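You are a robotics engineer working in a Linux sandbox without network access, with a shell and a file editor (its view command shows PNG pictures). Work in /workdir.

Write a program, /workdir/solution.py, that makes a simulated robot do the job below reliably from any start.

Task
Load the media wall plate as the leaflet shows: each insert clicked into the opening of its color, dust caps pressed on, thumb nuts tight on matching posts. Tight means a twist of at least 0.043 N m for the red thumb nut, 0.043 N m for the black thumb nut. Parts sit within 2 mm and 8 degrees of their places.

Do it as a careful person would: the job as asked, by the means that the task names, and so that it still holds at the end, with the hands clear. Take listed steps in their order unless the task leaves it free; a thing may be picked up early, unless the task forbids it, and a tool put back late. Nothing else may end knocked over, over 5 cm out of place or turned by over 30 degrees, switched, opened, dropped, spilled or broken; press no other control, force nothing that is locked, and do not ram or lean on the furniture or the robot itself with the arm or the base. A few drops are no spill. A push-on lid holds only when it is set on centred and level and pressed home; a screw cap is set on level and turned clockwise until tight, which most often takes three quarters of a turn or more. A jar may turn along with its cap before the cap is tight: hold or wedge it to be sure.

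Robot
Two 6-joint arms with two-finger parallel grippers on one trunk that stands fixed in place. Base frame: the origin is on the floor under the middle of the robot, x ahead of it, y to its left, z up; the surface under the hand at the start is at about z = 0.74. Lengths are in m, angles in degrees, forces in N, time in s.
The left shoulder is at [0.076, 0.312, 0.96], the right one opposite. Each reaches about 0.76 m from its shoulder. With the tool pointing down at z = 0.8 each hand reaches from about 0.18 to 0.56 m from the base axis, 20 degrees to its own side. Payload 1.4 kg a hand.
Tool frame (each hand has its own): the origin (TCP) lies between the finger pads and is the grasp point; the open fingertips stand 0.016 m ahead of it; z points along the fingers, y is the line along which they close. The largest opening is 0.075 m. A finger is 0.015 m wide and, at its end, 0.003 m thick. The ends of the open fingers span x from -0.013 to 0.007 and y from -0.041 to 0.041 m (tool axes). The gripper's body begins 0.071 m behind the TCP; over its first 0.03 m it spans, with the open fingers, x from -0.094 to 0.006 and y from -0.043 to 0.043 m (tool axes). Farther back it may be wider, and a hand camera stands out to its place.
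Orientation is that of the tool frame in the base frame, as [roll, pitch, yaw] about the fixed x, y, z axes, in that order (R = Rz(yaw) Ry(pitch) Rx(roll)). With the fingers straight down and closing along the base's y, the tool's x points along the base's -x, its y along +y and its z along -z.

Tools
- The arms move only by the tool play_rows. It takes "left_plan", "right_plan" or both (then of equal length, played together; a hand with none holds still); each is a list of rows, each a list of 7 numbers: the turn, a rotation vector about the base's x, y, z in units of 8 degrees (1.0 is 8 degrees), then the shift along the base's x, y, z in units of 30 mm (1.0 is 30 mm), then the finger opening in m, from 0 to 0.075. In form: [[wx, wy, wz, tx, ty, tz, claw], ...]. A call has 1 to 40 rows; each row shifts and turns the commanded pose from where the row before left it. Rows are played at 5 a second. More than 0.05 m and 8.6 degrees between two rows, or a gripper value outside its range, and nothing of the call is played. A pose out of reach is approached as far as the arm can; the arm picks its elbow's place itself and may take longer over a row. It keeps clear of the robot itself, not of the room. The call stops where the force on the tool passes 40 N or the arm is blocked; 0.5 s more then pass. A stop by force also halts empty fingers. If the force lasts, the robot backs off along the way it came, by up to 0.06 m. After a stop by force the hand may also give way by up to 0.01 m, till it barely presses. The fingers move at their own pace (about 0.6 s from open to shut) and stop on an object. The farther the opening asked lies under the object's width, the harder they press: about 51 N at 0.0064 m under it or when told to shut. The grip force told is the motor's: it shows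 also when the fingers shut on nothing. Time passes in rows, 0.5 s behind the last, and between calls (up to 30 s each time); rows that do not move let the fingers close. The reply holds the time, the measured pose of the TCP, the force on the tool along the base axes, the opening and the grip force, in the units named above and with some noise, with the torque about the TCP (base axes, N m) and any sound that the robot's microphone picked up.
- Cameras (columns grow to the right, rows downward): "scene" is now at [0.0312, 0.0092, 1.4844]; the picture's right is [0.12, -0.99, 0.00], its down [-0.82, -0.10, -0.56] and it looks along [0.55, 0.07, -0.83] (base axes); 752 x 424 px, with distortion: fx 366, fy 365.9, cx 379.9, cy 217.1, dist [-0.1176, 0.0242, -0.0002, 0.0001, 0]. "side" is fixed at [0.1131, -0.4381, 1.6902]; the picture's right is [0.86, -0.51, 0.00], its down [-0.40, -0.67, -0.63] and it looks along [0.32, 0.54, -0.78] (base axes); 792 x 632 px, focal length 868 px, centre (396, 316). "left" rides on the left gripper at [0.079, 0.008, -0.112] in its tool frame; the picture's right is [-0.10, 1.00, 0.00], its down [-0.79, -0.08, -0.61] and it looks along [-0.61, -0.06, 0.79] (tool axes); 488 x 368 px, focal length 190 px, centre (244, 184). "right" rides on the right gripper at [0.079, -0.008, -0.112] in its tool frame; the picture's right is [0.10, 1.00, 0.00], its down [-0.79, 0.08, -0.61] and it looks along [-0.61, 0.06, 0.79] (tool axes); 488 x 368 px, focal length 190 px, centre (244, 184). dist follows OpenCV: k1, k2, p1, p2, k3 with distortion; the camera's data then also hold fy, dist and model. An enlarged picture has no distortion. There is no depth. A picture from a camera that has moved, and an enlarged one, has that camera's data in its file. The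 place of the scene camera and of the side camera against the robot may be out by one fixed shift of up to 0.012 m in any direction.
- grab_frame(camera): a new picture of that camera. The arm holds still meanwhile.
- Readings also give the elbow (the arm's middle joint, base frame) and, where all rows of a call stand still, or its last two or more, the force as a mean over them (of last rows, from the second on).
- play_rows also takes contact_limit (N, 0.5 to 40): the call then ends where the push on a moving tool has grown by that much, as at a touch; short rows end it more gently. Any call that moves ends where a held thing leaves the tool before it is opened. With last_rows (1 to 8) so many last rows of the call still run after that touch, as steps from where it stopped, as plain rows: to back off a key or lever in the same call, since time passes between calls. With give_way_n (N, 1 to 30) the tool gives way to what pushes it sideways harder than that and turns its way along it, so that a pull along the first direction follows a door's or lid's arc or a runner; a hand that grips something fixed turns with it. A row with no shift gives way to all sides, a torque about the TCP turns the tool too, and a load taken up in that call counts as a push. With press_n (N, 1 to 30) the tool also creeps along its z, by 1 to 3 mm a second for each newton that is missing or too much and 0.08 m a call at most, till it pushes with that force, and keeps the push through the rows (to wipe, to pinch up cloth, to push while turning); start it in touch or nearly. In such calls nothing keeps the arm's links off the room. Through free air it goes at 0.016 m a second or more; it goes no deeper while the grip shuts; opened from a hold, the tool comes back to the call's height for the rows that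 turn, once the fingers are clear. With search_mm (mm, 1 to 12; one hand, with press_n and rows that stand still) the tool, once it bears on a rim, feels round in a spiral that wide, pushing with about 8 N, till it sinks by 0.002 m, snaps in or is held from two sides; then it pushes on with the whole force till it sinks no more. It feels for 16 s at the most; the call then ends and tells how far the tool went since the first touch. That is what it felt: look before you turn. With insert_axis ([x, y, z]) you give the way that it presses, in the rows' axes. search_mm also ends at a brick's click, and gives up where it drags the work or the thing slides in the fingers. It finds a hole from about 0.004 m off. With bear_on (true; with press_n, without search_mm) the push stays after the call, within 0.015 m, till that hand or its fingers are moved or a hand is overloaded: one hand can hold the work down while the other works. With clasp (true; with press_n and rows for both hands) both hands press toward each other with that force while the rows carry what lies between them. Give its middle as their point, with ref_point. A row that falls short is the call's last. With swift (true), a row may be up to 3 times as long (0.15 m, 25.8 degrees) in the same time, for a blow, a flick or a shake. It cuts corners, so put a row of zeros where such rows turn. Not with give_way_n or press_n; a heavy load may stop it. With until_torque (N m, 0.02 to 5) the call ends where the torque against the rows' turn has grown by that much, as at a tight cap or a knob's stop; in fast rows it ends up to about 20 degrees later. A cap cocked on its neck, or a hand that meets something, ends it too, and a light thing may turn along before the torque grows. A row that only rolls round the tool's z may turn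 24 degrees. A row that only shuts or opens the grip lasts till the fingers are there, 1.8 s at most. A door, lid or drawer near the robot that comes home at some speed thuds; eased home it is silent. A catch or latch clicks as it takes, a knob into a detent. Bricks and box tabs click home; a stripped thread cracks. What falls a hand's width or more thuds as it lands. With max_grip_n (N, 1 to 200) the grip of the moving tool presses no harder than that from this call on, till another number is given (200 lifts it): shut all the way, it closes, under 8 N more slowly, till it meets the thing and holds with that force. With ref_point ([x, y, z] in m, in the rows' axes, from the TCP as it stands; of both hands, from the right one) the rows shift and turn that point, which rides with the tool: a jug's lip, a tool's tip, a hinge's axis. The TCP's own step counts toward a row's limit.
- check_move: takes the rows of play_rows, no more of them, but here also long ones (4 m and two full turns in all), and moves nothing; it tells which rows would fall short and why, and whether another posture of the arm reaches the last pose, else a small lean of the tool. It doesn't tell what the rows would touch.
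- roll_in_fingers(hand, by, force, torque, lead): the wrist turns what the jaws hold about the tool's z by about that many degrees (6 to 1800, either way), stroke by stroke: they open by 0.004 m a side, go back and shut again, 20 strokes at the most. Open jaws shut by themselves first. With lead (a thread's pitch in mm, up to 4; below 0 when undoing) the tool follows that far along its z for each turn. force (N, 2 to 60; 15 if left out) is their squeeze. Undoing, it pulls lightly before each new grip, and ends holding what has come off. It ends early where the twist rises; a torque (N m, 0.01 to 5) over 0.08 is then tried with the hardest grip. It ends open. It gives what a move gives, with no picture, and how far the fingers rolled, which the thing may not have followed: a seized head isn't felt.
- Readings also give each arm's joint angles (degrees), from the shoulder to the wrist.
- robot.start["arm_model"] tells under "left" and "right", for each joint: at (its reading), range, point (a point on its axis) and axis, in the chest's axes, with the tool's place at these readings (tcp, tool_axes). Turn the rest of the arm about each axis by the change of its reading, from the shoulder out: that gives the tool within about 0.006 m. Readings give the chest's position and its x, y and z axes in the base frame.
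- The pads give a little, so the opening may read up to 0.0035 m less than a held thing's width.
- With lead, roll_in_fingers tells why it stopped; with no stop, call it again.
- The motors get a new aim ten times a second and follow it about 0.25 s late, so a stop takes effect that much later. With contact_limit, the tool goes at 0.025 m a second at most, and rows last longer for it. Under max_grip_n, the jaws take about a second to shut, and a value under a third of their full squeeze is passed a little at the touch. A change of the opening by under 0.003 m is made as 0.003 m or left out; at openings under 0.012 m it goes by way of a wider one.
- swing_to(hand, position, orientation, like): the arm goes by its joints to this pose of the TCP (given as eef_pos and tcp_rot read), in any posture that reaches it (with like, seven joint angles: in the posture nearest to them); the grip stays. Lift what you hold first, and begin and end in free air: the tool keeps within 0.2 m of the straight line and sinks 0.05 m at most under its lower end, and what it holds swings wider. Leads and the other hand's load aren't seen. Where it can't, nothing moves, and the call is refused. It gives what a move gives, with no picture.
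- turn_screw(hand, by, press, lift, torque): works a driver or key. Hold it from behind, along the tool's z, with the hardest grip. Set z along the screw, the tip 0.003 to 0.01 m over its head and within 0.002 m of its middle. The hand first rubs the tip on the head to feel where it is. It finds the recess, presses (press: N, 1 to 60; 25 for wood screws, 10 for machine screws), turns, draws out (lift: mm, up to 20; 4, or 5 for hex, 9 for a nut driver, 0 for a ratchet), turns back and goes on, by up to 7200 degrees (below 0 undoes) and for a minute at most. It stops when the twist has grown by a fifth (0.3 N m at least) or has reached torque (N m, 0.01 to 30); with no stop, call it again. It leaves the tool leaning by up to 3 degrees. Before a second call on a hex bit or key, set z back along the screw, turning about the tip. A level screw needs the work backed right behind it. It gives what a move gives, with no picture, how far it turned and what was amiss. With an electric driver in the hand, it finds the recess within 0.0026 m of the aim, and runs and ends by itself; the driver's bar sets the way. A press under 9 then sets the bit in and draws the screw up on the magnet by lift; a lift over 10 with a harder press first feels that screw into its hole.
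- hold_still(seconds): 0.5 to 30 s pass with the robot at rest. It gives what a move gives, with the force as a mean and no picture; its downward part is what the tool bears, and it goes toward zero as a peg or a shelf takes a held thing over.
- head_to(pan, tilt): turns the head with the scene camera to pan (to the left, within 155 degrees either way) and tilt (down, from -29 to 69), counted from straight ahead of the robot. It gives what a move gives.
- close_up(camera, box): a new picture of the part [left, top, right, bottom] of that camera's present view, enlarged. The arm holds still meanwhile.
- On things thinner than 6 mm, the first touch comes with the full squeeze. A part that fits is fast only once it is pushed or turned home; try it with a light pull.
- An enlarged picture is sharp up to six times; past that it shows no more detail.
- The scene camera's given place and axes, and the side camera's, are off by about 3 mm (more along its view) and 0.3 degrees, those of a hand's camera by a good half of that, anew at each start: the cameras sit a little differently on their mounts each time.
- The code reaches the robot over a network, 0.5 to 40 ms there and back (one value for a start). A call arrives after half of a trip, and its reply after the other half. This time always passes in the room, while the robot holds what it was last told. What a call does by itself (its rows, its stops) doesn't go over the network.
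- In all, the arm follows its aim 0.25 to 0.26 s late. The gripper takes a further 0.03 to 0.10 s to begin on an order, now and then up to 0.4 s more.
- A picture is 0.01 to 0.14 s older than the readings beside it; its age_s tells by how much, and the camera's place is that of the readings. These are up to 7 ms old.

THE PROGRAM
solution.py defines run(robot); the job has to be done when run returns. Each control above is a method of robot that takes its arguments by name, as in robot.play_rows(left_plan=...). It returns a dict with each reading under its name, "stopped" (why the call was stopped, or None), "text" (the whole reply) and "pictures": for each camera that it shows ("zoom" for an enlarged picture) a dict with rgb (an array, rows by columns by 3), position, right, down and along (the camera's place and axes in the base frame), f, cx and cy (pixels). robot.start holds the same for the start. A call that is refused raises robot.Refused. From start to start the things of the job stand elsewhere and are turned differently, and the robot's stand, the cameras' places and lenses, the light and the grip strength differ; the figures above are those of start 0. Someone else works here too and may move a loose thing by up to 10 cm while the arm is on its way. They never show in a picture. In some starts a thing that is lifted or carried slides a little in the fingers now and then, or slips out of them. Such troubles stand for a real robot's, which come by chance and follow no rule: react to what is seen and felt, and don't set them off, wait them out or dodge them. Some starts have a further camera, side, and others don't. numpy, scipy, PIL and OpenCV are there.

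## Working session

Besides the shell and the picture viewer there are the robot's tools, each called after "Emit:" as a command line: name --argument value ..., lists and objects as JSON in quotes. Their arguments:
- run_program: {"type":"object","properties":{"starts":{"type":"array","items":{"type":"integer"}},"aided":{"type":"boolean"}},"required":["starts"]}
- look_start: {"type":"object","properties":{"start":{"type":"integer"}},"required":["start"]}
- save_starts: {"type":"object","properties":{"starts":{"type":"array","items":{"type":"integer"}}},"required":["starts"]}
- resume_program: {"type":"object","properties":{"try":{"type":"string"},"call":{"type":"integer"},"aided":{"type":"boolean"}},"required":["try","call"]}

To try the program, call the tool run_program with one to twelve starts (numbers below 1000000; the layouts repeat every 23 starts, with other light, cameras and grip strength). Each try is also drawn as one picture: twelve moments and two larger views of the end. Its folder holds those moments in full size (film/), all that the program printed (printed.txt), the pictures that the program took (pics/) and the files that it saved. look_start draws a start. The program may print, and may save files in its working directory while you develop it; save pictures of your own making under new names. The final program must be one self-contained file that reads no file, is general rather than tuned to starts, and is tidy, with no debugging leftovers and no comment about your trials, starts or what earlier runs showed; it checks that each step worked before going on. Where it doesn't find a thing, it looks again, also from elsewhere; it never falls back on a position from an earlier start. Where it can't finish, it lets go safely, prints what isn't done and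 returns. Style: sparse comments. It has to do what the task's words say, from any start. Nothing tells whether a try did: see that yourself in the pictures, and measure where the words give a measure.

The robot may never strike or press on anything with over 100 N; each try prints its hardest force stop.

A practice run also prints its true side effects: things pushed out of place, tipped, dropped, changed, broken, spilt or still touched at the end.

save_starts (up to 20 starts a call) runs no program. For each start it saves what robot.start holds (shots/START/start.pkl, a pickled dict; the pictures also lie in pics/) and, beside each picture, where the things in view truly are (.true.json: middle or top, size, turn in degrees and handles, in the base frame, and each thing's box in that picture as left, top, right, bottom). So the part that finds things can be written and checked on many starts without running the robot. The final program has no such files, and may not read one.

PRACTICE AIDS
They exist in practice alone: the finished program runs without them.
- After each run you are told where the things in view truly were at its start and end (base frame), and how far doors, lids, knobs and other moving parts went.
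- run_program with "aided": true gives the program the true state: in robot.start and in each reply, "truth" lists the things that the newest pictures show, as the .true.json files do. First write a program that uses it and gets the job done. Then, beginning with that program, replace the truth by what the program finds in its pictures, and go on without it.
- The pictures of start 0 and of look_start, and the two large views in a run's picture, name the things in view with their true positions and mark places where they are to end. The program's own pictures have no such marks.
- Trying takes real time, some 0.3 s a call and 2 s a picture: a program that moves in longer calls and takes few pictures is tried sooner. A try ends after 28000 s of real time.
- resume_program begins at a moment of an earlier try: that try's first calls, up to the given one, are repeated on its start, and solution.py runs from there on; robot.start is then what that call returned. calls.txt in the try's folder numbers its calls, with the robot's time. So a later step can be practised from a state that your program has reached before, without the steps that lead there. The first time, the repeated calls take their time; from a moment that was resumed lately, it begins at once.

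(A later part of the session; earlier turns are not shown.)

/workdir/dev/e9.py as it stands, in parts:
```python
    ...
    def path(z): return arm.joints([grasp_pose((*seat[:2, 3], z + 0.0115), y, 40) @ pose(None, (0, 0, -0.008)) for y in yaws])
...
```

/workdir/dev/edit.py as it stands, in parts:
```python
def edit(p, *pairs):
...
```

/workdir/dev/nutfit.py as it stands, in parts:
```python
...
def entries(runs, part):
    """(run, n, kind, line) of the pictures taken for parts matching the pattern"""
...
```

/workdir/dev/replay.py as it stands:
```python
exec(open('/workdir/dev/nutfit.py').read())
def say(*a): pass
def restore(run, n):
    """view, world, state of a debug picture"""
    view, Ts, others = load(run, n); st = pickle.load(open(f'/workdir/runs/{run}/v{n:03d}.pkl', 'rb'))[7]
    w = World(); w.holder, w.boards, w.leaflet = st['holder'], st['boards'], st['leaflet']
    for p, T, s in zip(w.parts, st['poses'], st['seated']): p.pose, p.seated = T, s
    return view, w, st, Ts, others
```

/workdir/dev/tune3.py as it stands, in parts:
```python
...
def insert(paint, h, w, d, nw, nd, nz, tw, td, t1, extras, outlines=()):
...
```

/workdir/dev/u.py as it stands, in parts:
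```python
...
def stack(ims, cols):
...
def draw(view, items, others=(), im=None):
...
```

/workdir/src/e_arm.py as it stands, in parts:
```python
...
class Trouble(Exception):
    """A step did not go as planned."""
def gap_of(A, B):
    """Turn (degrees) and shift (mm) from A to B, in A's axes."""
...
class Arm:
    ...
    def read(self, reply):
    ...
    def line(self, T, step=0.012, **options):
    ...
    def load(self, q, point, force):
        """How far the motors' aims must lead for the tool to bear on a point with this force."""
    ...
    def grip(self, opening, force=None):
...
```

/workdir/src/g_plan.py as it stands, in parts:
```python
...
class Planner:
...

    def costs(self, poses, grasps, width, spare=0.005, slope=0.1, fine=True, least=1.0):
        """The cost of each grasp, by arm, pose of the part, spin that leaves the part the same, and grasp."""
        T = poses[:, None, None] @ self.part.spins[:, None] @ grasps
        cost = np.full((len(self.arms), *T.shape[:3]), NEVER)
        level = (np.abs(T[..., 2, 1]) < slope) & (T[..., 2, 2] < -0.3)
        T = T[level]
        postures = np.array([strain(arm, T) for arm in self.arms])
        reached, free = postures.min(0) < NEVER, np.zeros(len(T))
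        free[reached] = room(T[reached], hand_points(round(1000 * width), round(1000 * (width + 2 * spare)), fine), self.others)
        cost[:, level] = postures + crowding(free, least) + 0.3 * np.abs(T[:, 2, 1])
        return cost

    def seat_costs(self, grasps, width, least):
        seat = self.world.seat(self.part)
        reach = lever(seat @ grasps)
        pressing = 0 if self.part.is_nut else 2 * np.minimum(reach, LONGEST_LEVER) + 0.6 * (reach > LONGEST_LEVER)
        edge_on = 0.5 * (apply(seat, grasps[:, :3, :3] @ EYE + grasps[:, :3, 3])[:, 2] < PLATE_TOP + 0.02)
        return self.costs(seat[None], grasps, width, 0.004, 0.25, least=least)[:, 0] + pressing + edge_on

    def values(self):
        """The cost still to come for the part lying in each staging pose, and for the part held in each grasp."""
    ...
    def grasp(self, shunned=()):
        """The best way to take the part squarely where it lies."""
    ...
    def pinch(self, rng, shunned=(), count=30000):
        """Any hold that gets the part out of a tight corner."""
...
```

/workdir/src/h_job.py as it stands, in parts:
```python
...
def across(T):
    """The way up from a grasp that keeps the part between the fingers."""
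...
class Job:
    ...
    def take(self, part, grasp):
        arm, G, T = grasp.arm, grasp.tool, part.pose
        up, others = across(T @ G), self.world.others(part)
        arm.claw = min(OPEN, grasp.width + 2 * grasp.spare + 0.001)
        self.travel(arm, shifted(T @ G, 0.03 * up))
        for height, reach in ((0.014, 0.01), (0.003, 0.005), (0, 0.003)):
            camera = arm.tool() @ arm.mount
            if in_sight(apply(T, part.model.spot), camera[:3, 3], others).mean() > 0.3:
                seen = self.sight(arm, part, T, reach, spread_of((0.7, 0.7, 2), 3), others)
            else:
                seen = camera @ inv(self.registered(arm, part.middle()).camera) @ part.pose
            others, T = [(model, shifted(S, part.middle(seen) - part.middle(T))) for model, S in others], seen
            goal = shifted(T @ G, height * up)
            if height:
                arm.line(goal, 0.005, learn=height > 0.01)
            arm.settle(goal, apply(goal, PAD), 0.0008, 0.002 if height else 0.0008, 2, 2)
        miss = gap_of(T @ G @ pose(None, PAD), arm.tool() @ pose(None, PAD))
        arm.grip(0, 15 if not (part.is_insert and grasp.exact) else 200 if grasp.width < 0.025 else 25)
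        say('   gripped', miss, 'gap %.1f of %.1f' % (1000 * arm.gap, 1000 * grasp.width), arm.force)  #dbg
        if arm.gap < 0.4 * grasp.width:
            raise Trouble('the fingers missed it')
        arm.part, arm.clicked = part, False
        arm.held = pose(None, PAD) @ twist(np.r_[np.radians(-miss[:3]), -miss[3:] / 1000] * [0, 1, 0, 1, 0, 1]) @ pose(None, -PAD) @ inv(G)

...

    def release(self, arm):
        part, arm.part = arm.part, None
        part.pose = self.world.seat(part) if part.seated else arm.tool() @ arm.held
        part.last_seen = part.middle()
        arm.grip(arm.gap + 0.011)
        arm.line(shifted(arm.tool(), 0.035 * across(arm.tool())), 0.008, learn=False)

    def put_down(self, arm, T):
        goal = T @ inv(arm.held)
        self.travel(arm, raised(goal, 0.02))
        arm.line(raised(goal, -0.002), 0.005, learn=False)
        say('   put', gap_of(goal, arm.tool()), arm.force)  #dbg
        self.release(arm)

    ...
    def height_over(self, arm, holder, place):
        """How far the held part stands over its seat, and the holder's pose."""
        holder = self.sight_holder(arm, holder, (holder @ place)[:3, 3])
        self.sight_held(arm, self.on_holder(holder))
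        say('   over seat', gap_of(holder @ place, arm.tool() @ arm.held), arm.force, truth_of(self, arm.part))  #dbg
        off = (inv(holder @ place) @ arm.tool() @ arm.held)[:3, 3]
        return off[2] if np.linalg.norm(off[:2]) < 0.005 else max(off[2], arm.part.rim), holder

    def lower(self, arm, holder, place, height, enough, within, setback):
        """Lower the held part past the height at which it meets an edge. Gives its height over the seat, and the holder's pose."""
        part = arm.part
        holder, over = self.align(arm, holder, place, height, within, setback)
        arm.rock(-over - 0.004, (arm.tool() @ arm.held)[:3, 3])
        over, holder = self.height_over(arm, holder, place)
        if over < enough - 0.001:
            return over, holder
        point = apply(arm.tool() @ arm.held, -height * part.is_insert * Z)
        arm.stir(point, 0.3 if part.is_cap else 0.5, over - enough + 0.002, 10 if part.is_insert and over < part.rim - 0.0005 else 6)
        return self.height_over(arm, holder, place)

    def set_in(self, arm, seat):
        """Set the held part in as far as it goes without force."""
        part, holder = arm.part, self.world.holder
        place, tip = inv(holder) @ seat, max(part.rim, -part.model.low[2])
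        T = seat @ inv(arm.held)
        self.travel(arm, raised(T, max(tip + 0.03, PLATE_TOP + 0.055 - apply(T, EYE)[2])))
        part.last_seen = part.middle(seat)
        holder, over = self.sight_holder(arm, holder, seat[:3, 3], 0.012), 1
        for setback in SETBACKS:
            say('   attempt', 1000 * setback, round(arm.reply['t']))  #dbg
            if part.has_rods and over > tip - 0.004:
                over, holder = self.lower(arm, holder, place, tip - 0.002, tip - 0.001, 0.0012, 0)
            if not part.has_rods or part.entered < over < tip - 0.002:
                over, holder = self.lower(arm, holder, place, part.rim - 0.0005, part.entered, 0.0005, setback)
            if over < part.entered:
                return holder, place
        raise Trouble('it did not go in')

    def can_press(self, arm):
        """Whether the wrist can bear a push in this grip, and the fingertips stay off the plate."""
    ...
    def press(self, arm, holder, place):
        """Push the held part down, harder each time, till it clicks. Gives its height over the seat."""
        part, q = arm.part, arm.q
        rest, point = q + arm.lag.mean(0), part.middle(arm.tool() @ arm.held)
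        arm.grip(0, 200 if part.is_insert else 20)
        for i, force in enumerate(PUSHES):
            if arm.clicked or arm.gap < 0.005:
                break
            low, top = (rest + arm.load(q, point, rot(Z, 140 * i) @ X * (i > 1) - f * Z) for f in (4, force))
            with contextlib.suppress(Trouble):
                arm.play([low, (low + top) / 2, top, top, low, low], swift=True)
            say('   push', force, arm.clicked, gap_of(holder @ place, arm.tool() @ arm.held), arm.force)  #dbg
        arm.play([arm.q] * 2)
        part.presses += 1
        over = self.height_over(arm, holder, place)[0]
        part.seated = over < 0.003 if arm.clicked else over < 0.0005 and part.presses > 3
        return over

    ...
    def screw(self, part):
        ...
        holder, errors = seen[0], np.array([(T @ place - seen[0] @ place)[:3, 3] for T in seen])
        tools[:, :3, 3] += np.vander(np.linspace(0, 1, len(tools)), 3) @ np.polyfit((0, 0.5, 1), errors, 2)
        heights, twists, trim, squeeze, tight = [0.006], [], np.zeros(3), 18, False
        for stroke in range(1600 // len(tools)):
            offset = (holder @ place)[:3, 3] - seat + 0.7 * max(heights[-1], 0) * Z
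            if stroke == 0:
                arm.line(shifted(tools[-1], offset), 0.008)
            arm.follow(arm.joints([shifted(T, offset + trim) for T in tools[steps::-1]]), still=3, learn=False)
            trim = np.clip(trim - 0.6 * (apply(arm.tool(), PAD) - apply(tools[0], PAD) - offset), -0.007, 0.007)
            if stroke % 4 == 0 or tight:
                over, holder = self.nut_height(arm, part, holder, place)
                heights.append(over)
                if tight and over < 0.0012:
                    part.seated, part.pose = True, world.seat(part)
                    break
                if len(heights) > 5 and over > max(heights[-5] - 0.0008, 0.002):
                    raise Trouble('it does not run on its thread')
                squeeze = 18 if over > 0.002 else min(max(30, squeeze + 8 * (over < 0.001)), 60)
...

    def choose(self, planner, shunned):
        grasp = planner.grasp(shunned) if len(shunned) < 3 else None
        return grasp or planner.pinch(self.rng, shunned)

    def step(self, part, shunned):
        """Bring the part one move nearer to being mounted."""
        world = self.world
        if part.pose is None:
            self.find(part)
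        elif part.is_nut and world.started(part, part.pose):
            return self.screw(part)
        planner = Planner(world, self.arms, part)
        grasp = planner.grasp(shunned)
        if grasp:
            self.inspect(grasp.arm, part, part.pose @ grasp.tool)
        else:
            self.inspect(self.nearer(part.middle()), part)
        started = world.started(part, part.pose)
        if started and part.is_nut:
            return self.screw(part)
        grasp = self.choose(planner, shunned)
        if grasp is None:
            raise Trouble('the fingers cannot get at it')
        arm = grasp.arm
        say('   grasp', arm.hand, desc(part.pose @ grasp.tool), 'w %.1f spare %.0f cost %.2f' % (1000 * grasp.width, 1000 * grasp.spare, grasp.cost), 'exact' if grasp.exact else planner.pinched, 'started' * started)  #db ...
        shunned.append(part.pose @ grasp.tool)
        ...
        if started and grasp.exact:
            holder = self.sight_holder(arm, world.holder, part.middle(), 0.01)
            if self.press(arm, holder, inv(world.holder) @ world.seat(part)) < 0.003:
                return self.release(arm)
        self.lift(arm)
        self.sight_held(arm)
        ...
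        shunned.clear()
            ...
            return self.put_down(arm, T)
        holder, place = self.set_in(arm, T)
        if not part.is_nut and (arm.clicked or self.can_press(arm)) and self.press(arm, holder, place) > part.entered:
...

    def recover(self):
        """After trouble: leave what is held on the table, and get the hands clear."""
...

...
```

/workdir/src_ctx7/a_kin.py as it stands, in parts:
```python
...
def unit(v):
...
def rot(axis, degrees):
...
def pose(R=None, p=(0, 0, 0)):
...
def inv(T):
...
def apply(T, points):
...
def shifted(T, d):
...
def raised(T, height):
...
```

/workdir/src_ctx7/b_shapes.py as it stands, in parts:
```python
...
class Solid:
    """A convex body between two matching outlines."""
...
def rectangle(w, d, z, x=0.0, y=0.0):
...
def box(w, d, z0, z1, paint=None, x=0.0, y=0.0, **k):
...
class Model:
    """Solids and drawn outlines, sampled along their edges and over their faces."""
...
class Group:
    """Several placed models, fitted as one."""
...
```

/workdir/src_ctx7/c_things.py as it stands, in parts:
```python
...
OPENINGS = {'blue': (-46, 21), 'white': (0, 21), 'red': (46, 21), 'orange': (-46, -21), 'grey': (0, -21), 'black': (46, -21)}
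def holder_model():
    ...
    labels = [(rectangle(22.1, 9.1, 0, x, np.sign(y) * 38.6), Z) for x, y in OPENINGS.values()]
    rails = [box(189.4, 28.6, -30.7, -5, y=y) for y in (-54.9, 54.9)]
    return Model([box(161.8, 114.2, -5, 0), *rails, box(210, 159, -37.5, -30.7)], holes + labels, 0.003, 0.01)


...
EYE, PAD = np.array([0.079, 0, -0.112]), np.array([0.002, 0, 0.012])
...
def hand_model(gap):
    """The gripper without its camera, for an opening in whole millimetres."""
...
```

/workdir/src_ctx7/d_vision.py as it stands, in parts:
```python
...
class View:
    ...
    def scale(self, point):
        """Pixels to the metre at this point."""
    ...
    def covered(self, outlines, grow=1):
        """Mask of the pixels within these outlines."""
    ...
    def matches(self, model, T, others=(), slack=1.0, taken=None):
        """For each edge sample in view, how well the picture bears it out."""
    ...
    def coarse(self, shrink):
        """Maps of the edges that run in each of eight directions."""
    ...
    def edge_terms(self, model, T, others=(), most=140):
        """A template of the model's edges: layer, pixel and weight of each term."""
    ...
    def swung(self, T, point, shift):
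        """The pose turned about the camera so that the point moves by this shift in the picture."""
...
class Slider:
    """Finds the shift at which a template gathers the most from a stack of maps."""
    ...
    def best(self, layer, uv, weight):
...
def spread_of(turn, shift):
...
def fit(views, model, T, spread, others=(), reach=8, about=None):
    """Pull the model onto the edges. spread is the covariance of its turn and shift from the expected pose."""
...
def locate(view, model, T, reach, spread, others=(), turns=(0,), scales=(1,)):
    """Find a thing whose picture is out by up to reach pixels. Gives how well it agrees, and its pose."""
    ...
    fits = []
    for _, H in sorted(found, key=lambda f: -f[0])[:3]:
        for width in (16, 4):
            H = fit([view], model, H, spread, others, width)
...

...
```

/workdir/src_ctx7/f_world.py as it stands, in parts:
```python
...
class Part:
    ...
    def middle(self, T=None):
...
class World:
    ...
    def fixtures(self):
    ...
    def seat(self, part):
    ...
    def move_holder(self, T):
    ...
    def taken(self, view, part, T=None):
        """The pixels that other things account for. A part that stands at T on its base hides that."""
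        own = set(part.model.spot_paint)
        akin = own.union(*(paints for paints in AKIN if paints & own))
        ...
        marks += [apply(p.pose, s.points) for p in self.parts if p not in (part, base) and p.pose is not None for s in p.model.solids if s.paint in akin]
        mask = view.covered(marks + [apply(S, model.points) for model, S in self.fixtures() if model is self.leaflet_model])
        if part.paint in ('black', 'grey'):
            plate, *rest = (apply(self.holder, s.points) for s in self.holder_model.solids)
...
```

View /tmp/m.png

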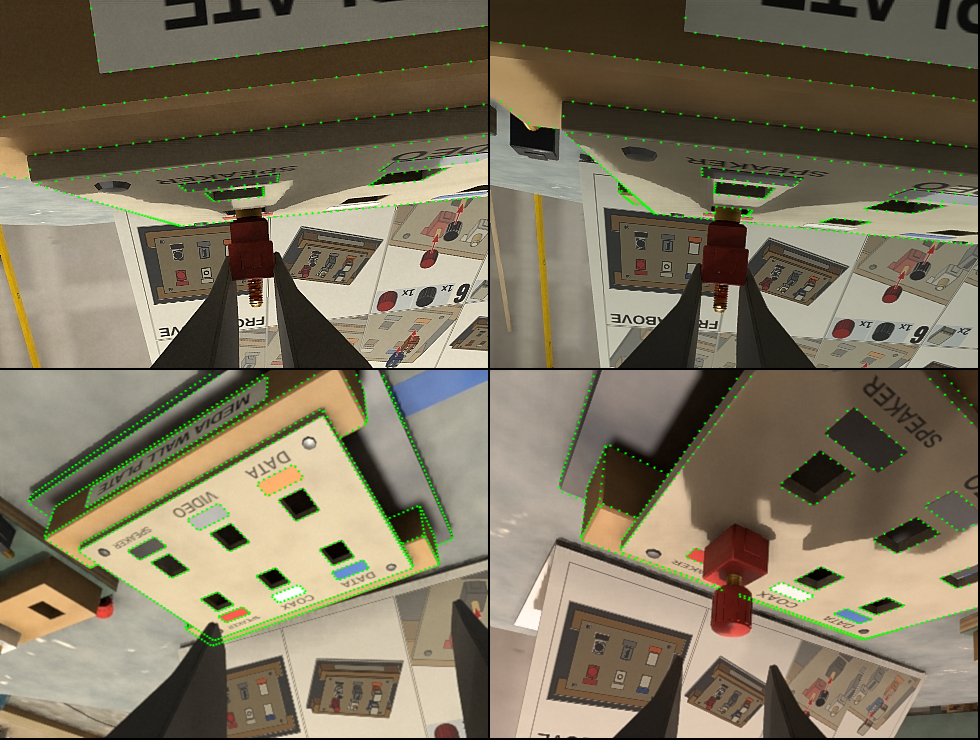

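```bash
cd /workdir && cp -r src src_ctx8 && python3 - <<'E'
import sys; sys.path.insert(0,'/workdir/dev')
from edit import edit
edit('/workdir/src/c_things.py', ("""    rails = [box(189.4, 28.6, -30.7, -5, y=y) for y in (-54.9, 54.9)]
    return Model([box(161.8, 114.2, -5, 0), *rails, box(210, 159, -37.5, -30.7)], holes + labels, 0.003, 0.01)
""", """    sign = rectangle(120.2, 16.8, 70, y=-18.9) @ rot(X, 90).T
    rails = [box(189.8, 29.9, -30.8, -6.2, y=y) for y in (-55, 55)]
    bevels = [Solid(rectangle(189.8, 29.9, -6.2, y=y), rectangle(187.4, 27.5, -5, y=y), edges='outline') for y in (-55, 55)]
    return Model([box(161.8, 114.2, -5, 0), *rails, *bevels, box(209.8, 159, -37.3, -30.8)], holes + labels + [(sign, -Y)], 0.003, 0.01)
"""))
E
cat > dev/t_low.py <<'E'
exec(open('/workdir/dev/replay.py').read())
def old_model():
    holes = [(rectangle(15.1, 16.7, 0, x, y), Z) for x, y in OPENINGS.values()]
    labels = [(rectangle(22.1, 9.1, 0, x, np.sign(y) * 38.6), Z) for x, y in OPENINGS.values()]
    rails = [box(189.4, 28.6, -30.7, -5, y=y) for y in (-54.9, 54.9)]
    return Model([box(161.8, 114.2, -5, 0), *rails, box(210, 159, -37.5, -30.7)], holes + labels, 0.003, 0.01)
np.set_printoptions(precision=1)
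W=World()
def chain(run, a, b, pi):
    variants=[(old_model(),-0.22),(holder_model(),-0.22),(holder_model(),1)]; Hs=[None]*3
    for n in range(a,b+1):
        if not glob.glob(f'/workdir/runs/{run}/v{n:03d}_holder.jpg'): continue
        view,_,_=load(run,n); st=pickle.load(open(f'/workdir/runs/{run}/v{n:03d}.pkl','rb'))[7]; W.holder=st['holder']
        q,tool,gap,k,held=min(st['arms'],key=lambda a:np.linalg.norm(a[1][:3,3]-view.eye))
        oth=[(hand_model(round(1000*gap)),tool)]+([(W.parts[k].model,tool@held)] if k is not None else [])
        place=inv(W.holder)@W.seat(W.parts[pi]); out=[]
        for i,(m,lim) in enumerate(variants):
            T=W.holder if Hs[i] is None else Hs[i]; point=(T@place)[:3,3]; origin=pose(None,point)
            g=Group([(m,T)]+[(p.model,T@inv(W.holder)@S) for p,S,s in zip(W.parts,st['poses'],st['seated']) if s],origin)
            ray,spread=unit(point-view.eye),spread_of(0.7,2)
            if ray[2]>lim: spread[3:,3:]-=0.999*spread[3,3]*np.outer(ray,ray)
            sc,seen=locate(view,g,origin,(0.012 if Hs[i] is None else 0.005)*view.scale(point),spread,oth)
            Hs[i]=seen@inv(origin)@T; d=1000*((Hs[i]@place)-(W.holder@place))[:3,3]; f=unit(ray*[1,1,0])
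            out.append('%.2f f%5.1f s%5.1f z%5.1f'%(sc,d@f,d@np.cross(Z,f),d[2]))
        print(n,'el %2.0f'%np.degrees(np.arcsin(-ray[2])),' | '.join(out),flush=True)
if __name__=='__main__':
    for a in sys.argv[1:]:
        run,i,j,pi=a.split(','); print(run); chain(run,int(i),int(j),int(pi))
E
time python3 dev/t_low.py 029_start11,13,29,4 029_start16,12,26,4 029_start16,71,81,8 029_start0,12,30,4
```

```text
029_start11
13 el 23 0.73 f -0.3 s  0.4 z  2.1 | 0.73 f -0.3 s  0.4 z  2.1 | 0.73 f -0.3 s  0.4 z  2.1
14 el 11 0.60 f -0.5 s  0.7 z  1.1 | 0.60 f -0.5 s  0.7 z  1.2 | 0.61 f -0.9 s  0.8 z  1.3
16 el  8 0.57 f -0.5 s  0.5 z  1.1 | 0.59 f -0.5 s  0.4 z  1.1 | 0.59 f -0.3 s  0.4 z  1.1
18 el  7 0.58 f -0.5 s  0.5 z  1.1 | 0.60 f -0.5 s  0.6 z  1.2 | 0.60 f -0.1 s  0.5 z  1.2
20 el  6 0.58 f -0.5 s  0.2 z  1.2 | 0.59 f -0.5 s  0.1 z  1.3 | 0.60 f -0.1 s  0.0 z  1.2
22 el  6 0.57 f -0.5 s -0.7 z  1.2 | 0.60 f -0.5 s -0.7 z  1.2 | 0.61 f  0.5 s -0.9 z  1.2
23 el  6 0.57 f -0.5 s -0.3 z  1.2 | 0.61 f -0.5 s -0.3 z  1.3 | 0.60 f  0.4 s -0.5 z  1.2
24 el  6 0.58 f -0.5 s -0.4 z  1.3 | 0.60 f -0.5 s -0.4 z  1.4 | 0.60 f  0.4 s -0.6 z  1.3
25 el  5 0.56 f -0.5 s -0.1 z  0.8 | 0.60 f -0.6 s -0.1 z  0.9 | 0.60 f  0.8 s -0.5 z  0.8
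27 el  2 0.62 f -0.6 s -7.3 z -0.5 | 0.55 f -0.5 s  1.3 z  1.9 | 0.60 f  1.4 s  1.0 z  1.8
29 el  2 0.58 f -0.2 s-10.7 z  1.0 | 0.61 f -0.5 s -2.4 z  3.3 | 0.70 f  0.6 s -2.4 z  3.2
029_start16
12 el 20 0.73 f  1.6 s -0.3 z  4.4 | 0.73 f  1.6 s -0.3 z  4.5 | 0.73 f  1.6 s -0.3 z  4.5
13 el  9 0.53 f  1.6 s -0.1 z  4.2 | 0.57 f  1.6 s -0.1 z  4.2 | 0.58 f  2.3 s -0.0 z  4.2
15 el  6 0.52 f  1.6 s -0.0 z  4.2 | 0.54 f  1.6 s  0.0 z  4.2 | 0.55 f  2.4 s -0.1 z  4.2
17 el  5 0.54 f  1.6 s -0.4 z  4.3 | 0.56 f  1.6 s -0.4 z  4.3 | 0.59 f  4.1 s -1.4 z  4.1
19 el  5 0.52 f  1.6 s  1.2 z  4.3 | 0.55 f  1.6 s  1.2 z  4.4 | 0.60 f  4.8 s -0.2 z  4.0
21 el  5 0.51 f  1.8 s  0.8 z  6.6 | 0.54 f  1.8 s  0.8 z  6.6 | 0.61 f  5.3 s -0.5 z  6.3
22 el  3 0.63 f  1.7 s  3.1 z  4.3 | 0.45 f  1.3 s  2.5 z  0.7 | 0.41 f  3.8 s -0.2 z  0.7
24 el  4 0.59 f  1.7 s  0.5 z  4.3 | 0.65 f  1.7 s  0.7 z  5.8 | 0.70 f  4.8 s -1.4 z  5.5
26 el  5 0.27 f  1.5 s -1.1 z  2.6 | 0.53 f  1.7 s  0.9 z  6.6 | 0.57 f  5.8 s -0.5 z  6.2
029_start16
71 el 14 0.58 f  2.5 s  1.0 z  5.7 | 0.59 f  2.5 s  1.0 z  5.7 | 0.59 f  2.5 s  1.0 z  5.7
72 el -2 0.53 f  2.6 s  1.1 z  3.2 | 0.54 f  2.5 s  1.1 z  3.2 | 0.53 f  2.4 s  1.1 z  3.3
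74 el -2 0.54 f  2.6 s  0.8 z  3.2 | 0.56 f  2.5 s  0.8 z  3.2 | 0.57 f  3.0 s  0.8 z  3.1
76 el -3 0.55 f  2.6 s  0.8 z  3.1 | 0.57 f  2.6 s  0.8 z  3.1 | 0.55 f  3.1 s  0.8 z  3.1
77 el -3 0.53 f  2.6 s  1.8 z  3.3 | 0.55 f  2.6 s  1.8 z  3.3 | 0.55 f  3.5 s  1.8 z  3.3
78 el -5 0.52 f  2.7 s  1.3 z  2.9 | 0.57 f  2.6 s  1.4 z  3.0 | 0.62 f  4.2 s  1.3 z  3.0
80 el -5 0.55 f  2.5 s  0.8 z  3.9 | 0.53 f  2.5 s  0.9 z  4.4 | 0.63 f  4.7 s  0.9 z  4.4
029_start0
12 el 20 0.75 f  1.5 s  2.4 z  3.0 | 0.74 f  1.4 s  2.4 z  3.0 | 0.74 f  1.4 s  2.4 z  3.0
13 el 12 0.62 f  1.5 s  1.9 z  3.0 | 0.63 f  1.5 s  1.9 z  3.1 | 0.64 f  1.1 s  1.9 z  3.1
15 el  9 0.57 f  1.4 s  1.4 z  2.8 | 0.60 f  1.4 s  1.5 z  2.8 | 0.61 f  1.0 s  1.5 z  2.9
17 el  6 0.58 f  1.4 s  1.3 z  3.0 | 0.59 f  1.4 s  1.0 z  2.9 | 0.60 f  0.7 s  1.3 z  3.0
19 el  7 0.58 f  1.6 s  0.9 z  4.6 | 0.58 f  1.6 s  0.7 z  4.7 | 0.59 f  1.1 s  0.8 z  4.7
21 el  6 0.58 f  1.6 s  1.3 z  4.6 | 0.59 f  1.6 s  1.3 z  4.7 | 0.60 f  1.2 s  1.1 z  4.6
22 el  7 0.58 f  1.3 s  0.6 z  3.0 | 0.57 f  1.3 s  0.4 z  3.0 | 0.60 f  0.5 s  0.4 z  3.1
23 el  7 0.60 f  1.3 s  1.3 z  3.0 | 0.59 f  1.3 s  1.3 z  3.0 | 0.60 f  0.7 s  1.2 z  3.0
24 el  5 0.58 f  1.3 s  1.3 z  2.9 | 0.59 f  1.3 s  1.1 z  2.9 | 0.61 f  2.5 s  0.6 z  2.8
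real	0m16.023s
user	0m15.327s
sys	0m0.625s
```

```bash
cd /workdir && python3 - <<'E'
import sys; sys.path.insert(0,'/workdir/dev')
from edit import edit
edit('/workdir/src/d_vision.py', ("""    for _, H in sorted(found, key=lambda f: -f[0])[:3]:
""", """    for H in [T] + [H for _, H in sorted(found, key=lambda f: -f[0])[:3]]:
"""))
edit('/workdir/src/f_world.py', ("""        \"\"\"The pixels that other things account for. A part that stands at T on its base hides that.\"\"\"
""", """        \"\"\"The pixels that other things account for. A part that stands at T hides the leaflet, and its base if it is on that.\"\"\"
"""), ("""        mask = view.covered(marks + [apply(S, model.points) for model, S in self.fixtures() if model is self.leaflet_model])
""", """        mask = view.covered(marks + [apply(S, model.points) for model, S in self.fixtures() if model is self.leaflet_model and T is None])
"""))
edit('/workdir/src/g_plan.py', ("""fine=True, least=1.0):""", """fine=True, least=1.0, care=1.0):"""),
 ("""        cost[:, level] = postures + crowding""", """        cost[:, level] = care * postures + crowding"""),
 ("""0.004, 0.25, least=least)[:, 0]""", """0.004, 0.25, least=least, care=3)[:, 0]"""))
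edit('/workdir/src/h_job.py',
(("    def release(self, arm):", "    def put_down"), '''    def release(self, arm, T):
        """Let go of the held part, which stands at T. A part that was held askew may click home only now."""
        part, arm.part = arm.part, None
        part.pose, part.last_seen = T, part.middle(T)
        try:
            arm.grip(arm.gap + 0.011)
            arm.line(shifted(arm.tool(), 0.035 * across(arm.tool())), 0.008, learn=False)
        finally:
            part.seated |= arm.clicked
            self.world.move_holder(self.world.holder)

'''),
("""arm.force)  #dbg
        self.release(arm)
""", """arm.force)  #dbg
        self.release(arm, arm.tool() @ arm.held)
"""),
("""        \"\"\"How far the held part stands over its seat, and the holder's pose.\"\"\"
""", """        \"\"\"How far the held part stands over its seat, and the holder's pose.\"\"\"
        if arm.clicked:
            return 0, holder
"""),
("""        \"\"\"Set the held part in as far as it goes without force.\"\"\"
""", """        \"\"\"Set the held part in as far as it goes without force. Gives its height over the seat, and the holder's pose.\"\"\"
"""),
("""                return holder, place
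        raise""", """                return over, holder
        raise"""),
("""        part.seated = over < 0.003 if arm.clicked else over < 0.0005 and part.presses > 3
""", """        part.seated = over < 0.0005 and part.presses > 3
"""),
("""            trim = np.clip(trim - 0.6 * (apply(arm.tool(), PAD) - apply(tools[0], PAD) - offset), -0.007, 0.007)
""", """            trim -= 0.6 * (apply(arm.tool(), PAD) - apply(tools[0], PAD) - offset)
            if np.abs(trim).max() > 0.009:
                arm.in_step = False
                break
"""),
(("    def choose(self", "    def step("), ""),
("""        grasp = self.choose(planner, shunned)
""", """        grasp = (planner.grasp(shunned) if started or len(shunned) < 3 else None) or planner.pinch(self.rng, shunned)
"""),
("""            if self.press(arm, holder, inv(world.holder) @ world.seat(part)) < 0.003:
                return self.release(arm)
""", """            over = self.press(arm, holder, inv(world.holder) @ world.seat(part))
            if over < 0.003:
                return self.release(arm, raised(world.seat(part), over))
"""),
(("        holder, place = self.set_in(arm, T)", "    def recover"), '''        over, holder = self.set_in(arm, T)
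        if not (part.is_nut or arm.clicked) and self.can_press(arm):
            over = self.press(arm, holder, inv(world.holder) @ T)
        if over > part.entered:
            raise Trouble('it did not go in')
        self.release(arm, raised(T, over))

'''),
)
E
grep -n "def recover" -A60 src/h_job.py; python3 dev/t_low.py 029_start16,12,26,4; sed -n 1,40p dev/t_plan.py
```

```text
530:    def recover(self):
531-        """After trouble: leave what is held on the table, and get the hands clear."""
532-        for arm in self.arms:
533-            try:
534-                if arm.part:
535-                    arm.rest()
536-                    arm.part.last_seen = np.r_[apply(arm.tool(), PAD)[:2], TABLE + 0.01]
537-                if arm.part and arm.gap > 0.003 and not arm.clicked:
538-                    self.lift(arm)
539-                    self.put_down(arm, Planner(self.world, self.arms, arm.part).destination(arm, arm.held, arm.gap, False)[0])
540-                elif not arm.parked:
541-                    if arm.part and arm.clicked:
542-                        arm.part.seated = True
543-                    arm.part = None
544-                    arm.grip(max(arm.claw, arm.gap + 0.011))
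545-                    self.lift(arm, 0.04)
546-            except Trouble:
547-                arm.part = None
548-
549-    def mount(self, part):
550-        shunned, troubles = [], 0
551-        for _ in range(20):
552-            say(part.name, round(check_time(self.robot.hold_still(seconds=0.5))))  #dbg
553-            try:
554-                self.step(part, shunned)
555-            except Trouble as trouble:
556-                say('   TROUBLE', trouble)  #dbg
557-                troubles += 1
558-                if troubles % 3 == 0 and part.pose is not None:
559-                    part.not_at.append(part.middle())
560-                self.recover()
561-                part.pose = self.world.seat(part) if part.seated else None
562-            if part.seated or troubles > 6:
563-                return
564-
565-
566-def run(robot):
567-    job = Job(robot)
568-    job.survey()
569-    for arm in job.arms:
570-        job.calibrate(arm)
571-    for part in job.world.parts:
572-        if skip(job, part): continue  #dbg
573-        if part.home[0] is None or part.home[0].seated:
574-            job.mount(part)
575-    for arm in job.arms:
576-        job.park(arm)
577-    print('not done:', [part.name for part in job.world.parts if not part.seated])
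029_start16
12 el 20 0.73 f  1.6 s -0.3 z  4.4 | 0.73 f  1.6 s -0.3 z  4.5 | 0.73 f  1.6 s -0.3 z  4.5
13 el  9 0.53 f  1.6 s -0.1 z  4.2 | 0.57 f  1.6 s -0.1 z  4.2 | 0.58 f  2.3 s -0.0 z  4.2
15 el  6 0.52 f  1.6 s -0.0 z  4.2 | 0.54 f  1.6 s  0.0 z  4.2 | 0.55 f  2.4 s -0.1 z  4.2
17 el  5 0.54 f  1.6 s -0.4 z  4.3 | 0.56 f  1.6 s -0.4 z  4.3 | 0.60 f  4.1 s -1.4 z  4.1
19 el  5 0.52 f  1.6 s  1.1 z  4.3 | 0.55 f  1.6 s  0.9 z  4.3 | 0.60 f  4.8 s -0.2 z  4.0
21 el  5 0.51 f  1.8 s  0.8 z  6.6 | 0.54 f  1.8 s  0.7 z  6.6 | 0.61 f  5.2 s -0.7 z  6.3
22 el  3 0.63 f  1.7 s  3.1 z  4.3 | 0.53 f  1.7 s  0.7 z  4.7 | 0.63 f  5.4 s  0.2 z  4.2
24 el  3 0.62 f  1.9 s  4.2 z  6.4 | 0.85 f  1.2 s  1.0 z -2.4 | 0.55 f  7.3 s -2.6 z  0.1
26 el  7 0.49 f  1.8 s  0.6 z  6.6 | 0.39 f  1.7 s  1.1 z  1.4 | 0.41 f  4.5 s -1.4 z  3.3
exec(open('/workdir/dev/u.py').read())
class Stub(Arm):
    def __init__(s, h): s.hand, s.offsets, s.base = h, np.zeros(6), np.zeros(3)
arms = [Stub(h) for h in HANDS]
def desc(T):
    R = T[:3, :3]; yaw = np.degrees(np.arctan2(-R[0, 1], R[1, 1])); d = rot(Z, -yaw) @ R[:, 2]
    return '%d/%d' % (round(yaw), round(np.degrees(np.arctan2(d[0], -d[2]))))
seen = set()
for f in sorted(glob.glob(f'runs/{sys.argv[1]}/found.pkl'), key=lambda f: int(f.split('start')[1].split('/')[0])):
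    n = int(f.split('start')[1].split('/')[0])
    if n % 23 in seen: continue
    seen.add(n % 23)
    w = World(); w.holder, w.boards, w.leaflet, poses, shift = pickle.load(open(f, 'rb'))
    for p, T in zip(w.parts, poses): p.pose = T if T is None else w.settled(p, T)
    t0 = time.time(); out = []; rng = np.random.default_rng(0)
    for p in w.parts:
        if p.pose is None: out.append(p.name + ' none'); continue
        pl = Planner(w, arms, p); steps = []; total = None
        for k in range(5):
            g = pl.grasp()
            g = g or pl.pinch(rng)
            if g is None: steps.append('NOGRASP'); break
            c, arm, G, width, spare, exact = g; total = total or c
            d = pl.destination(arm, inv(G), width, exact)
            if d is None: steps.append('NODEST'); break
            steps.append('%s%s%s %s>%s' % (arm.hand[0].upper(), 'xyz'[np.abs(G[:3, 1]).argmax()], {0.005: '', 0.003: '!'}[spare] if exact else 'PINCH(w%.0f a%.0f r%.1f)' % (width * 1000, *pl.pinched), desc(p.pose @ G), desc(d[0] @ G)) + ('' if d[1] else '@%.2f,%.1f' % tuple(p.middle(d[0])[:2])))
            if d[1]: break
            i = np.argmin([np.abs((S @ s)[:3] - d[0][:3]).sum() for S in pl.stages for s in p.spins]) // len(p.spins); p.pose = pl.stages[i]
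        if len(sys.argv) > 2 or len(steps) > 2 or 'NO' in steps[-1] or total > 3 or 'PINCH' in steps[0]: out.append('%s%s %.1f: %s' % (p.paint[:3], p.kind.split()[1][:2], total or -1, ' | '.join(steps)))
        p.pose, p.seated = w.seat(p), True
    print(n, '%.0fs' % (time.time() - t0), '\n   '.join(out), flush=True)
```

```bash
cd /workdir && cat > dev/t_low2.py <<'E'
exec(open('/workdir/dev/replay.py').read())
np.set_printoptions(precision=1)
W=World(); M=W.holder_model
def cands(view, model, T, reach, spread, others):
    slider = Slider(view.coarse(4), 4, reach, 0.1)
    H = view.swung(T, T[:3,3], slider.best(*view.edge_terms(model, T, others))[1]); out=[]
    for S,widths in ((H,(16,4)),(T,(16,4)),(T,(6,4))):
        for w in widths: S = fit([view], model, S, spread, others, w)
        out.append((view.matches(model,S,others),S))
    return out
def mean(m): return m.sum()/max(len(m),25)
RULES={'A':lambda c,T:c[0],
 'B':lambda c,T:max(c[:2],key=lambda f:mean(f[0])),
 'C':lambda c,T:max(c[:2],key=lambda f:(f[0]-.3).sum()),
 'D':lambda c,T:max(c[:2],key=lambda f:mean(f[0])-0.2*np.sum((f[1][:3,3]-T[:3,3])**2)/.005**2),
 'E':lambda c,T:max(c[::2],key=lambda f:(f[0]-.3).sum()),
 'F':lambda c,T:max(c[::2],key=lambda f:mean(f[0])-0.2*np.sum((f[1][:3,3]-T[:3,3])**2)/.005**2)}
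def sequences(runs):
    seq=[];last=None
    for run,n,kind,name,line,_ in entries(runs,'.'):
        if kind=='holder':
            if (run,name)!=last or n-seq[-1][-1][1]>3: seq.append([]); last=run,name
            seq[-1].append((run,n))
    return [s for s in seq if len(s)>2]
tot={k:[] for k in RULES}
for s in sequences(sys.argv[1]):
    st=[pickle.load(open(f'/workdir/runs/{r}/v{n:03d}.pkl','rb')) for r,n in s[:12]]
    if len(st[0])<8 or min(d[3][2,3] for d in st)>0.80: continue
    Hs={k:None for k in RULES}; log={k:[] for k in RULES}
    for (run,n),d in zip(s,st):
        view,Ts,_=load(run,n); d=d[7]; W.holder=d['holder']
        q,tool,gap,k,held=min(d['arms'],key=lambda a:np.linalg.norm(a[1][:3,3]-view.eye))
        if k is None: break
        oth=[(hand_model(round(1000*gap)),tool),(W.parts[k].model,tool@held)]
        place=inv(W.holder)@W.seat(W.parts[k]); cache={}
        for key,rule in RULES.items():
            first=Hs[key] is None; T=W.holder if first else Hs[key]; point=(T@place)[:3,3]; origin=pose(None,point)
            ck=T.tobytes()
            if ck not in cache:
                g=Group([(M,T)]+[(p.model,T@inv(W.holder)@S) for p,S,z in zip(W.parts,d['poses'],d['seated']) if z],origin)
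                ray,spread=unit(point-view.eye),spread_of(0.7,2)
                if ray[2]>-.22: spread[3:,3:]-=0.999*spread[3,3]*np.outer(ray,ray)
                cache[ck]=cands(view,g,origin,(0.012 if first else 0.005)*view.scale(point),spread,oth)
            m,seen=(RULES['A'] if first else rule)(cache[ck],origin); Hs[key]=seen@inv(origin)@T
            if not first: log[key].append((1000*np.linalg.norm(seen[:3,3]-point),mean(m),n))
    if not log['A']: continue
    for k in RULES: tot[k]+=log[k]
    if max(max(l)[0] for l in log.values())>3.5: print(s[0],{k:'%.1f@%d'%max(l)[::2] for k,l in log.items()},flush=True)
for k,l in tot.items():
    l=np.array(l); print(k,len(l),'jumps>4',(l[:,0]>4).sum(),'low',(l[:,1]<.38).sum(),'median',np.median(l[:,:2],0).round(2).tolist())
E
(timeout 560 python3 dev/t_low2.py '029_*' > /tmp/a.txt 2>&1 &) ; timeout 560 python3 dev/t_low2.py '023_*' > /tmp/b.txt 2>&1; sleep 5; cat /tmp/a.txt /tmp/b.txt
```

```text
('029_start1', 12) {'A': '7.1@23', 'B': '2.9@21', 'C': '2.8@21', 'D': '2.8@21', 'E': '7.1@23', 'F': '2.9@21'}
('029_start11', 13) {'A': '3.9@29', 'B': '2.9@29', 'C': '2.9@29', 'D': '2.9@29', 'E': '4.0@29', 'F': '4.0@29'}
('029_start12', 7) {'A': '4.2@27', 'B': '4.2@27', 'C': '4.2@27', 'D': '4.2@27', 'E': '4.2@27', 'F': '4.2@27'}
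('029_start16', 12) {'A': '6.1@22', 'B': '7.1@24', 'C': '7.1@24', 'D': '7.1@24', 'E': '7.4@24', 'F': '2.3@21'}
('029_start16', 32) {'A': '4.0@44', 'B': '7.2@46', 'C': '7.2@46', 'D': '7.2@46', 'E': '7.0@46', 'F': '7.0@46'}
A 80 jumps>4 5 low 0 median [0.75, 0.59]
B 80 jumps>4 3 low 0 median [0.75, 0.59]
C 80 jumps>4 3 low 0 median [0.75, 0.59]
D 80 jumps>4 3 low 1 median [0.73, 0.59]
E 80 jumps>4 5 low 0 median [0.73, 0.59]
F 80 jumps>4 2 low 2 median [0.73, 0.59]
('023_start12', 58) {'A': '3.7@67', 'B': '3.7@67', 'C': '3.7@67', 'D': '3.7@67', 'E': '3.7@67', 'F': '3.7@67'}
('023_start13', 12) {'A': '8.3@24', 'B': '7.4@30', 'C': '7.4@30', 'D': '6.3@28', 'E': '8.3@24', 'F': '2.7@24'}
('023_start14', 12) {'A': '6.1@22', 'B': '6.1@22', 'C': '6.0@22', 'D': '2.3@21', 'E': '6.1@22', 'F': '2.4@24'}
('023_start2', 12) {'A': '7.5@26', 'B': '7.4@30', 'C': '7.4@30', 'D': '2.1@19', 'E': '7.5@26', 'F': '2.5@26'}
('023_start2', 36) {'A': '5.3@48', 'B': '3.2@46', 'C': '3.2@46', 'D': '3.2@46', 'E': '5.3@48', 'F': '3.2@46'}
('023_start7', 7) {'A': '8.2@20', 'B': '6.5@22', 'C': '6.5@22', 'D': '2.3@20', 'E': '2.1@8', 'F': '2.1@8'}
A 110 jumps>4 12 low 3 median [1.19, 0.56]
B 110 jumps>4 6 low 1 median [1.15, 0.57]
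C 110 jumps>4 5 low 1 median [1.15, 0.57]
D 110 jumps>4 1 low 1 median [1.06, 0.57]
E 110 jumps>4 6 low 3 median [1.18, 0.57]
F 110 jumps>4 0 low 6 median [1.1, 0.57]
```

```bash
cd /workdir && cat > /tmp/t.py <<'E'
exec(open('/workdir/dev/t_low2.py').read().split('\ntot=')[0])
ims=[]
for run,ns in (('029_start16',(32,33,35,37,39,41,43,44,46)),('023_start2',(12,13,15,17,19,21,22,23,24,26))):
  H=None
  for n in ns:
    if not glob.glob(f'/workdir/runs/{run}/v{n:03d}_holder.jpg'): continue
    view,Ts,_=load(run,n); d=pickle.load(open(f'/workdir/runs/{run}/v{n:03d}.pkl','rb'))[7]; W.holder=d['holder']
    q,tool,gap,k,held=min(d['arms'],key=lambda a:np.linalg.norm(a[1][:3,3]-view.eye))
    oth=[(hand_model(round(1000*gap)),tool),(W.parts[k].model,tool@held)]
    place=inv(W.holder)@W.seat(W.parts[k]); T=W.holder if H is None else H; point=(T@place)[:3,3]; origin=pose(None,point)
    g=Group([(M,T)],origin); ray,spread=unit(point-view.eye),spread_of(0.7,2)
    if ray[2]>-.22: spread[3:,3:]-=0.999*spread[3,3]*np.outer(ray,ray)
    c=cands(view,g,origin,(0.012 if H is None else 0.005)*view.scale(point),spread,oth)
    print(n,[(len(m),round(mean(m),2),gap_of(origin,S)) for m,S in c])
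    if n==ns[-1]: ims+=[draw(view,[(g,S,(0,255,0))],oth) for S in (origin,c[0][1],c[2][1])]
    H=(c[0] if H is None else RULES['F'](c,origin))[1]@inv(origin)@T
cv2.imwrite('/tmp/m.png',stack(ims,3))
E
python3 /tmp/t.py
```

```text
32 [(311, np.float64(0.74), array([ 0.1, -0.1,  0.4,  1.5, -0.2,  4.3])), (311, np.float64(0.74), array([ 0.1, -0.1,  0.4,  1.4, -0.2,  4.3])), (280, np.float64(0.27), array([-0.5, -0.6,  0.3, -3.4, -1.7,  2.5]))]
33 [(360, np.float64(0.54), array([-0.1,  0.3,  0.1,  0. ,  0.2,  0.1])), (360, np.float64(0.54), array([-0.1,  0.3,  0.1,  0. ,  0.2,  0.1])), (360, np.float64(0.54), array([-0.1,  0.3,  0.1,  0. ,  0.2,  0.1]))]
35 [(364, np.float64(0.52), array([-0.1, -0. ,  0. ,  0.4,  0.6,  2.3])), (364, np.float64(0.52), array([-0.1, -0.1,  0. ,  0.4,  0.6,  2.3])), (364, np.float64(0.52), array([-0.1, -0.1,  0.1,  0.4,  0.7,  2.3]))]
37 [(313, np.float64(0.53), array([ 0.1,  0.1, -0.1, -0.4, -0.4, -2.4])), (315, np.float64(0.53), array([ 0.1,  0.1, -0.1, -0.3, -0.3, -2.4])), (272, np.float64(0.22), array([-0.2,  0.9,  0.3, -0.2,  0.4, -1.5]))]
39 [(278, np.float64(0.54), array([ 0.1, -0. ,  0. ,  0. , -0.2,  0.2])), (278, np.float64(0.54), array([ 0.1, -0. ,  0. ,  0. , -0.2,  0.2])), (278, np.float64(0.54), array([ 0.1, -0. ,  0. ,  0. , -0.2,  0.2]))]
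41 [(256, np.float64(0.55), array([-0. , -0. , -0. ,  0. , -0.1,  0.2])), (256, np.float64(0.55), array([-0. , -0. , -0. ,  0. , -0.1,  0.2])), (256, np.float64(0.55), array([-0. , -0. , -0. ,  0. , -0.1,  0.2]))]
43 [(256, np.float64(0.54), array([-0.1, -0. ,  0.2,  0.2,  0.5,  2. ])), (256, np.float64(0.54), array([-0.1, -0. ,  0.1,  0.2,  0.4,  2. ])), (257, np.float64(0.54), array([-0.1, -0. ,  0.1,  0.2,  0.4,  2. ]))]
44 [(221, np.float64(0.39), array([-0.5,  0.7, -1.2, -0.4, -1.2, -3.9])), (129, np.float64(0.51), array([ 0. ,  2.2,  0.7, -0.2,  1.4, -1.7])), (130, np.float64(0.46), array([ 0.1,  2.1,  0.1, -0.2,  0.6, -1.8]))]
46 [(108, np.float64(0.83), array([-0.3,  3.1, -0.4, -0.4, -1.3, -6.8])), (69, np.float64(0.36), array([ 0.8,  1.4,  0.6,  0. , -0.3, -0.6])), (68, np.float64(0.35), array([ 1. ,  1.1,  0.4,  0. , -0.8, -0.4]))]
12 [(346, np.float64(0.77), array([ 0. , -0.1, -0.4, -0.2, -0.4,  2. ])), (346, np.float64(0.77), array([ 0. , -0.1, -0.4, -0.2, -0.4,  2. ])), (346, np.float64(0.77), array([ 0. , -0.1, -0.4, -0.2, -0.4,  2. ]))]
13 [(409, np.float64(0.61), array([ 0.1,  0.3, -0.2, -0.1, -1.5, -0.2])), (409, np.float64(0.61), array([ 0.1,  0.3, -0.2, -0.1, -1.5, -0.2])), (409, np.float64(0.61), array([ 0.1,  0.3, -0.2, -0.1, -1.5, -0.2]))]
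15 [(408, np.float64(0.62), array([-0. , -0.1,  0. ,  0. ,  0.2, -0.1])), (408, np.float64(0.62), array([-0. , -0.1,  0. ,  0. ,  0.2, -0.1])), (408, np.float64(0.62), array([-0. , -0.1,  0. ,  0. ,  0.2, -0.1]))]
17 [(305, np.float64(0.56), array([ 0.1,  0.1, -0.2, -0. , -0.7, -0.2])), (305, np.float64(0.56), array([ 0.1,  0.1, -0.2, -0. , -0.7, -0.2])), (305, np.float64(0.56), array([ 0.1,  0.1, -0.2, -0. , -0.7, -0.2]))]
19 [(234, np.float64(0.59), array([ 0.1, -0.2,  0. ,  0.2,  1. ,  1.9])), (234, np.float64(0.59), array([ 0.1, -0.2, -0.1,  0.2,  0.9,  1.9])), (235, np.float64(0.59), array([ 0.1, -0.3, -0.1,  0.2,  0.9,  1.9]))]
21 [(243, np.float64(0.58), array([ 0. ,  0.2,  0. , -0. , -0.4,  0. ])), (243, np.float64(0.58), array([ 0. ,  0.2,  0. , -0. , -0.4,  0. ])), (243, np.float64(0.58), array([ 0. ,  0.2,  0. , -0. , -0.4,  0. ]))]
23 [(249, np.float64(0.57), array([-0. ,  0. ,  0.1, -0. , -0.3, -0.4])), (249, np.float64(0.57), array([-0. ,  0. ,  0.1, -0. , -0.3, -0.4])), (250, np.float64(0.56), array([-0. ,  0. ,  0.1, -0. , -0.3, -0.4]))]
24 [(265, np.float64(0.56), array([ 0. ,  0.1, -0.2,  0. , -0.2,  0.2])), (265, np.float64(0.56), array([ 0.1,  0.1, -0.1,  0. , -0.1,  0.2])), (265, np.float64(0.56), array([ 0.1,  0.1, -0.1,  0. , -0.1,  0.2]))]
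26 [(145, np.float64(0.42), array([ 0.3,  3.5,  0.5, -0.6,  0.6, -7.3])), (133, np.float64(0.7), array([ 0.1,  1.9,  0.4, -0.1, -0.8, -1.2])), (156, np.float64(0.34), array([-0.1,  0.9,  0. , -0.2, -1.5, -1.8]))]
```

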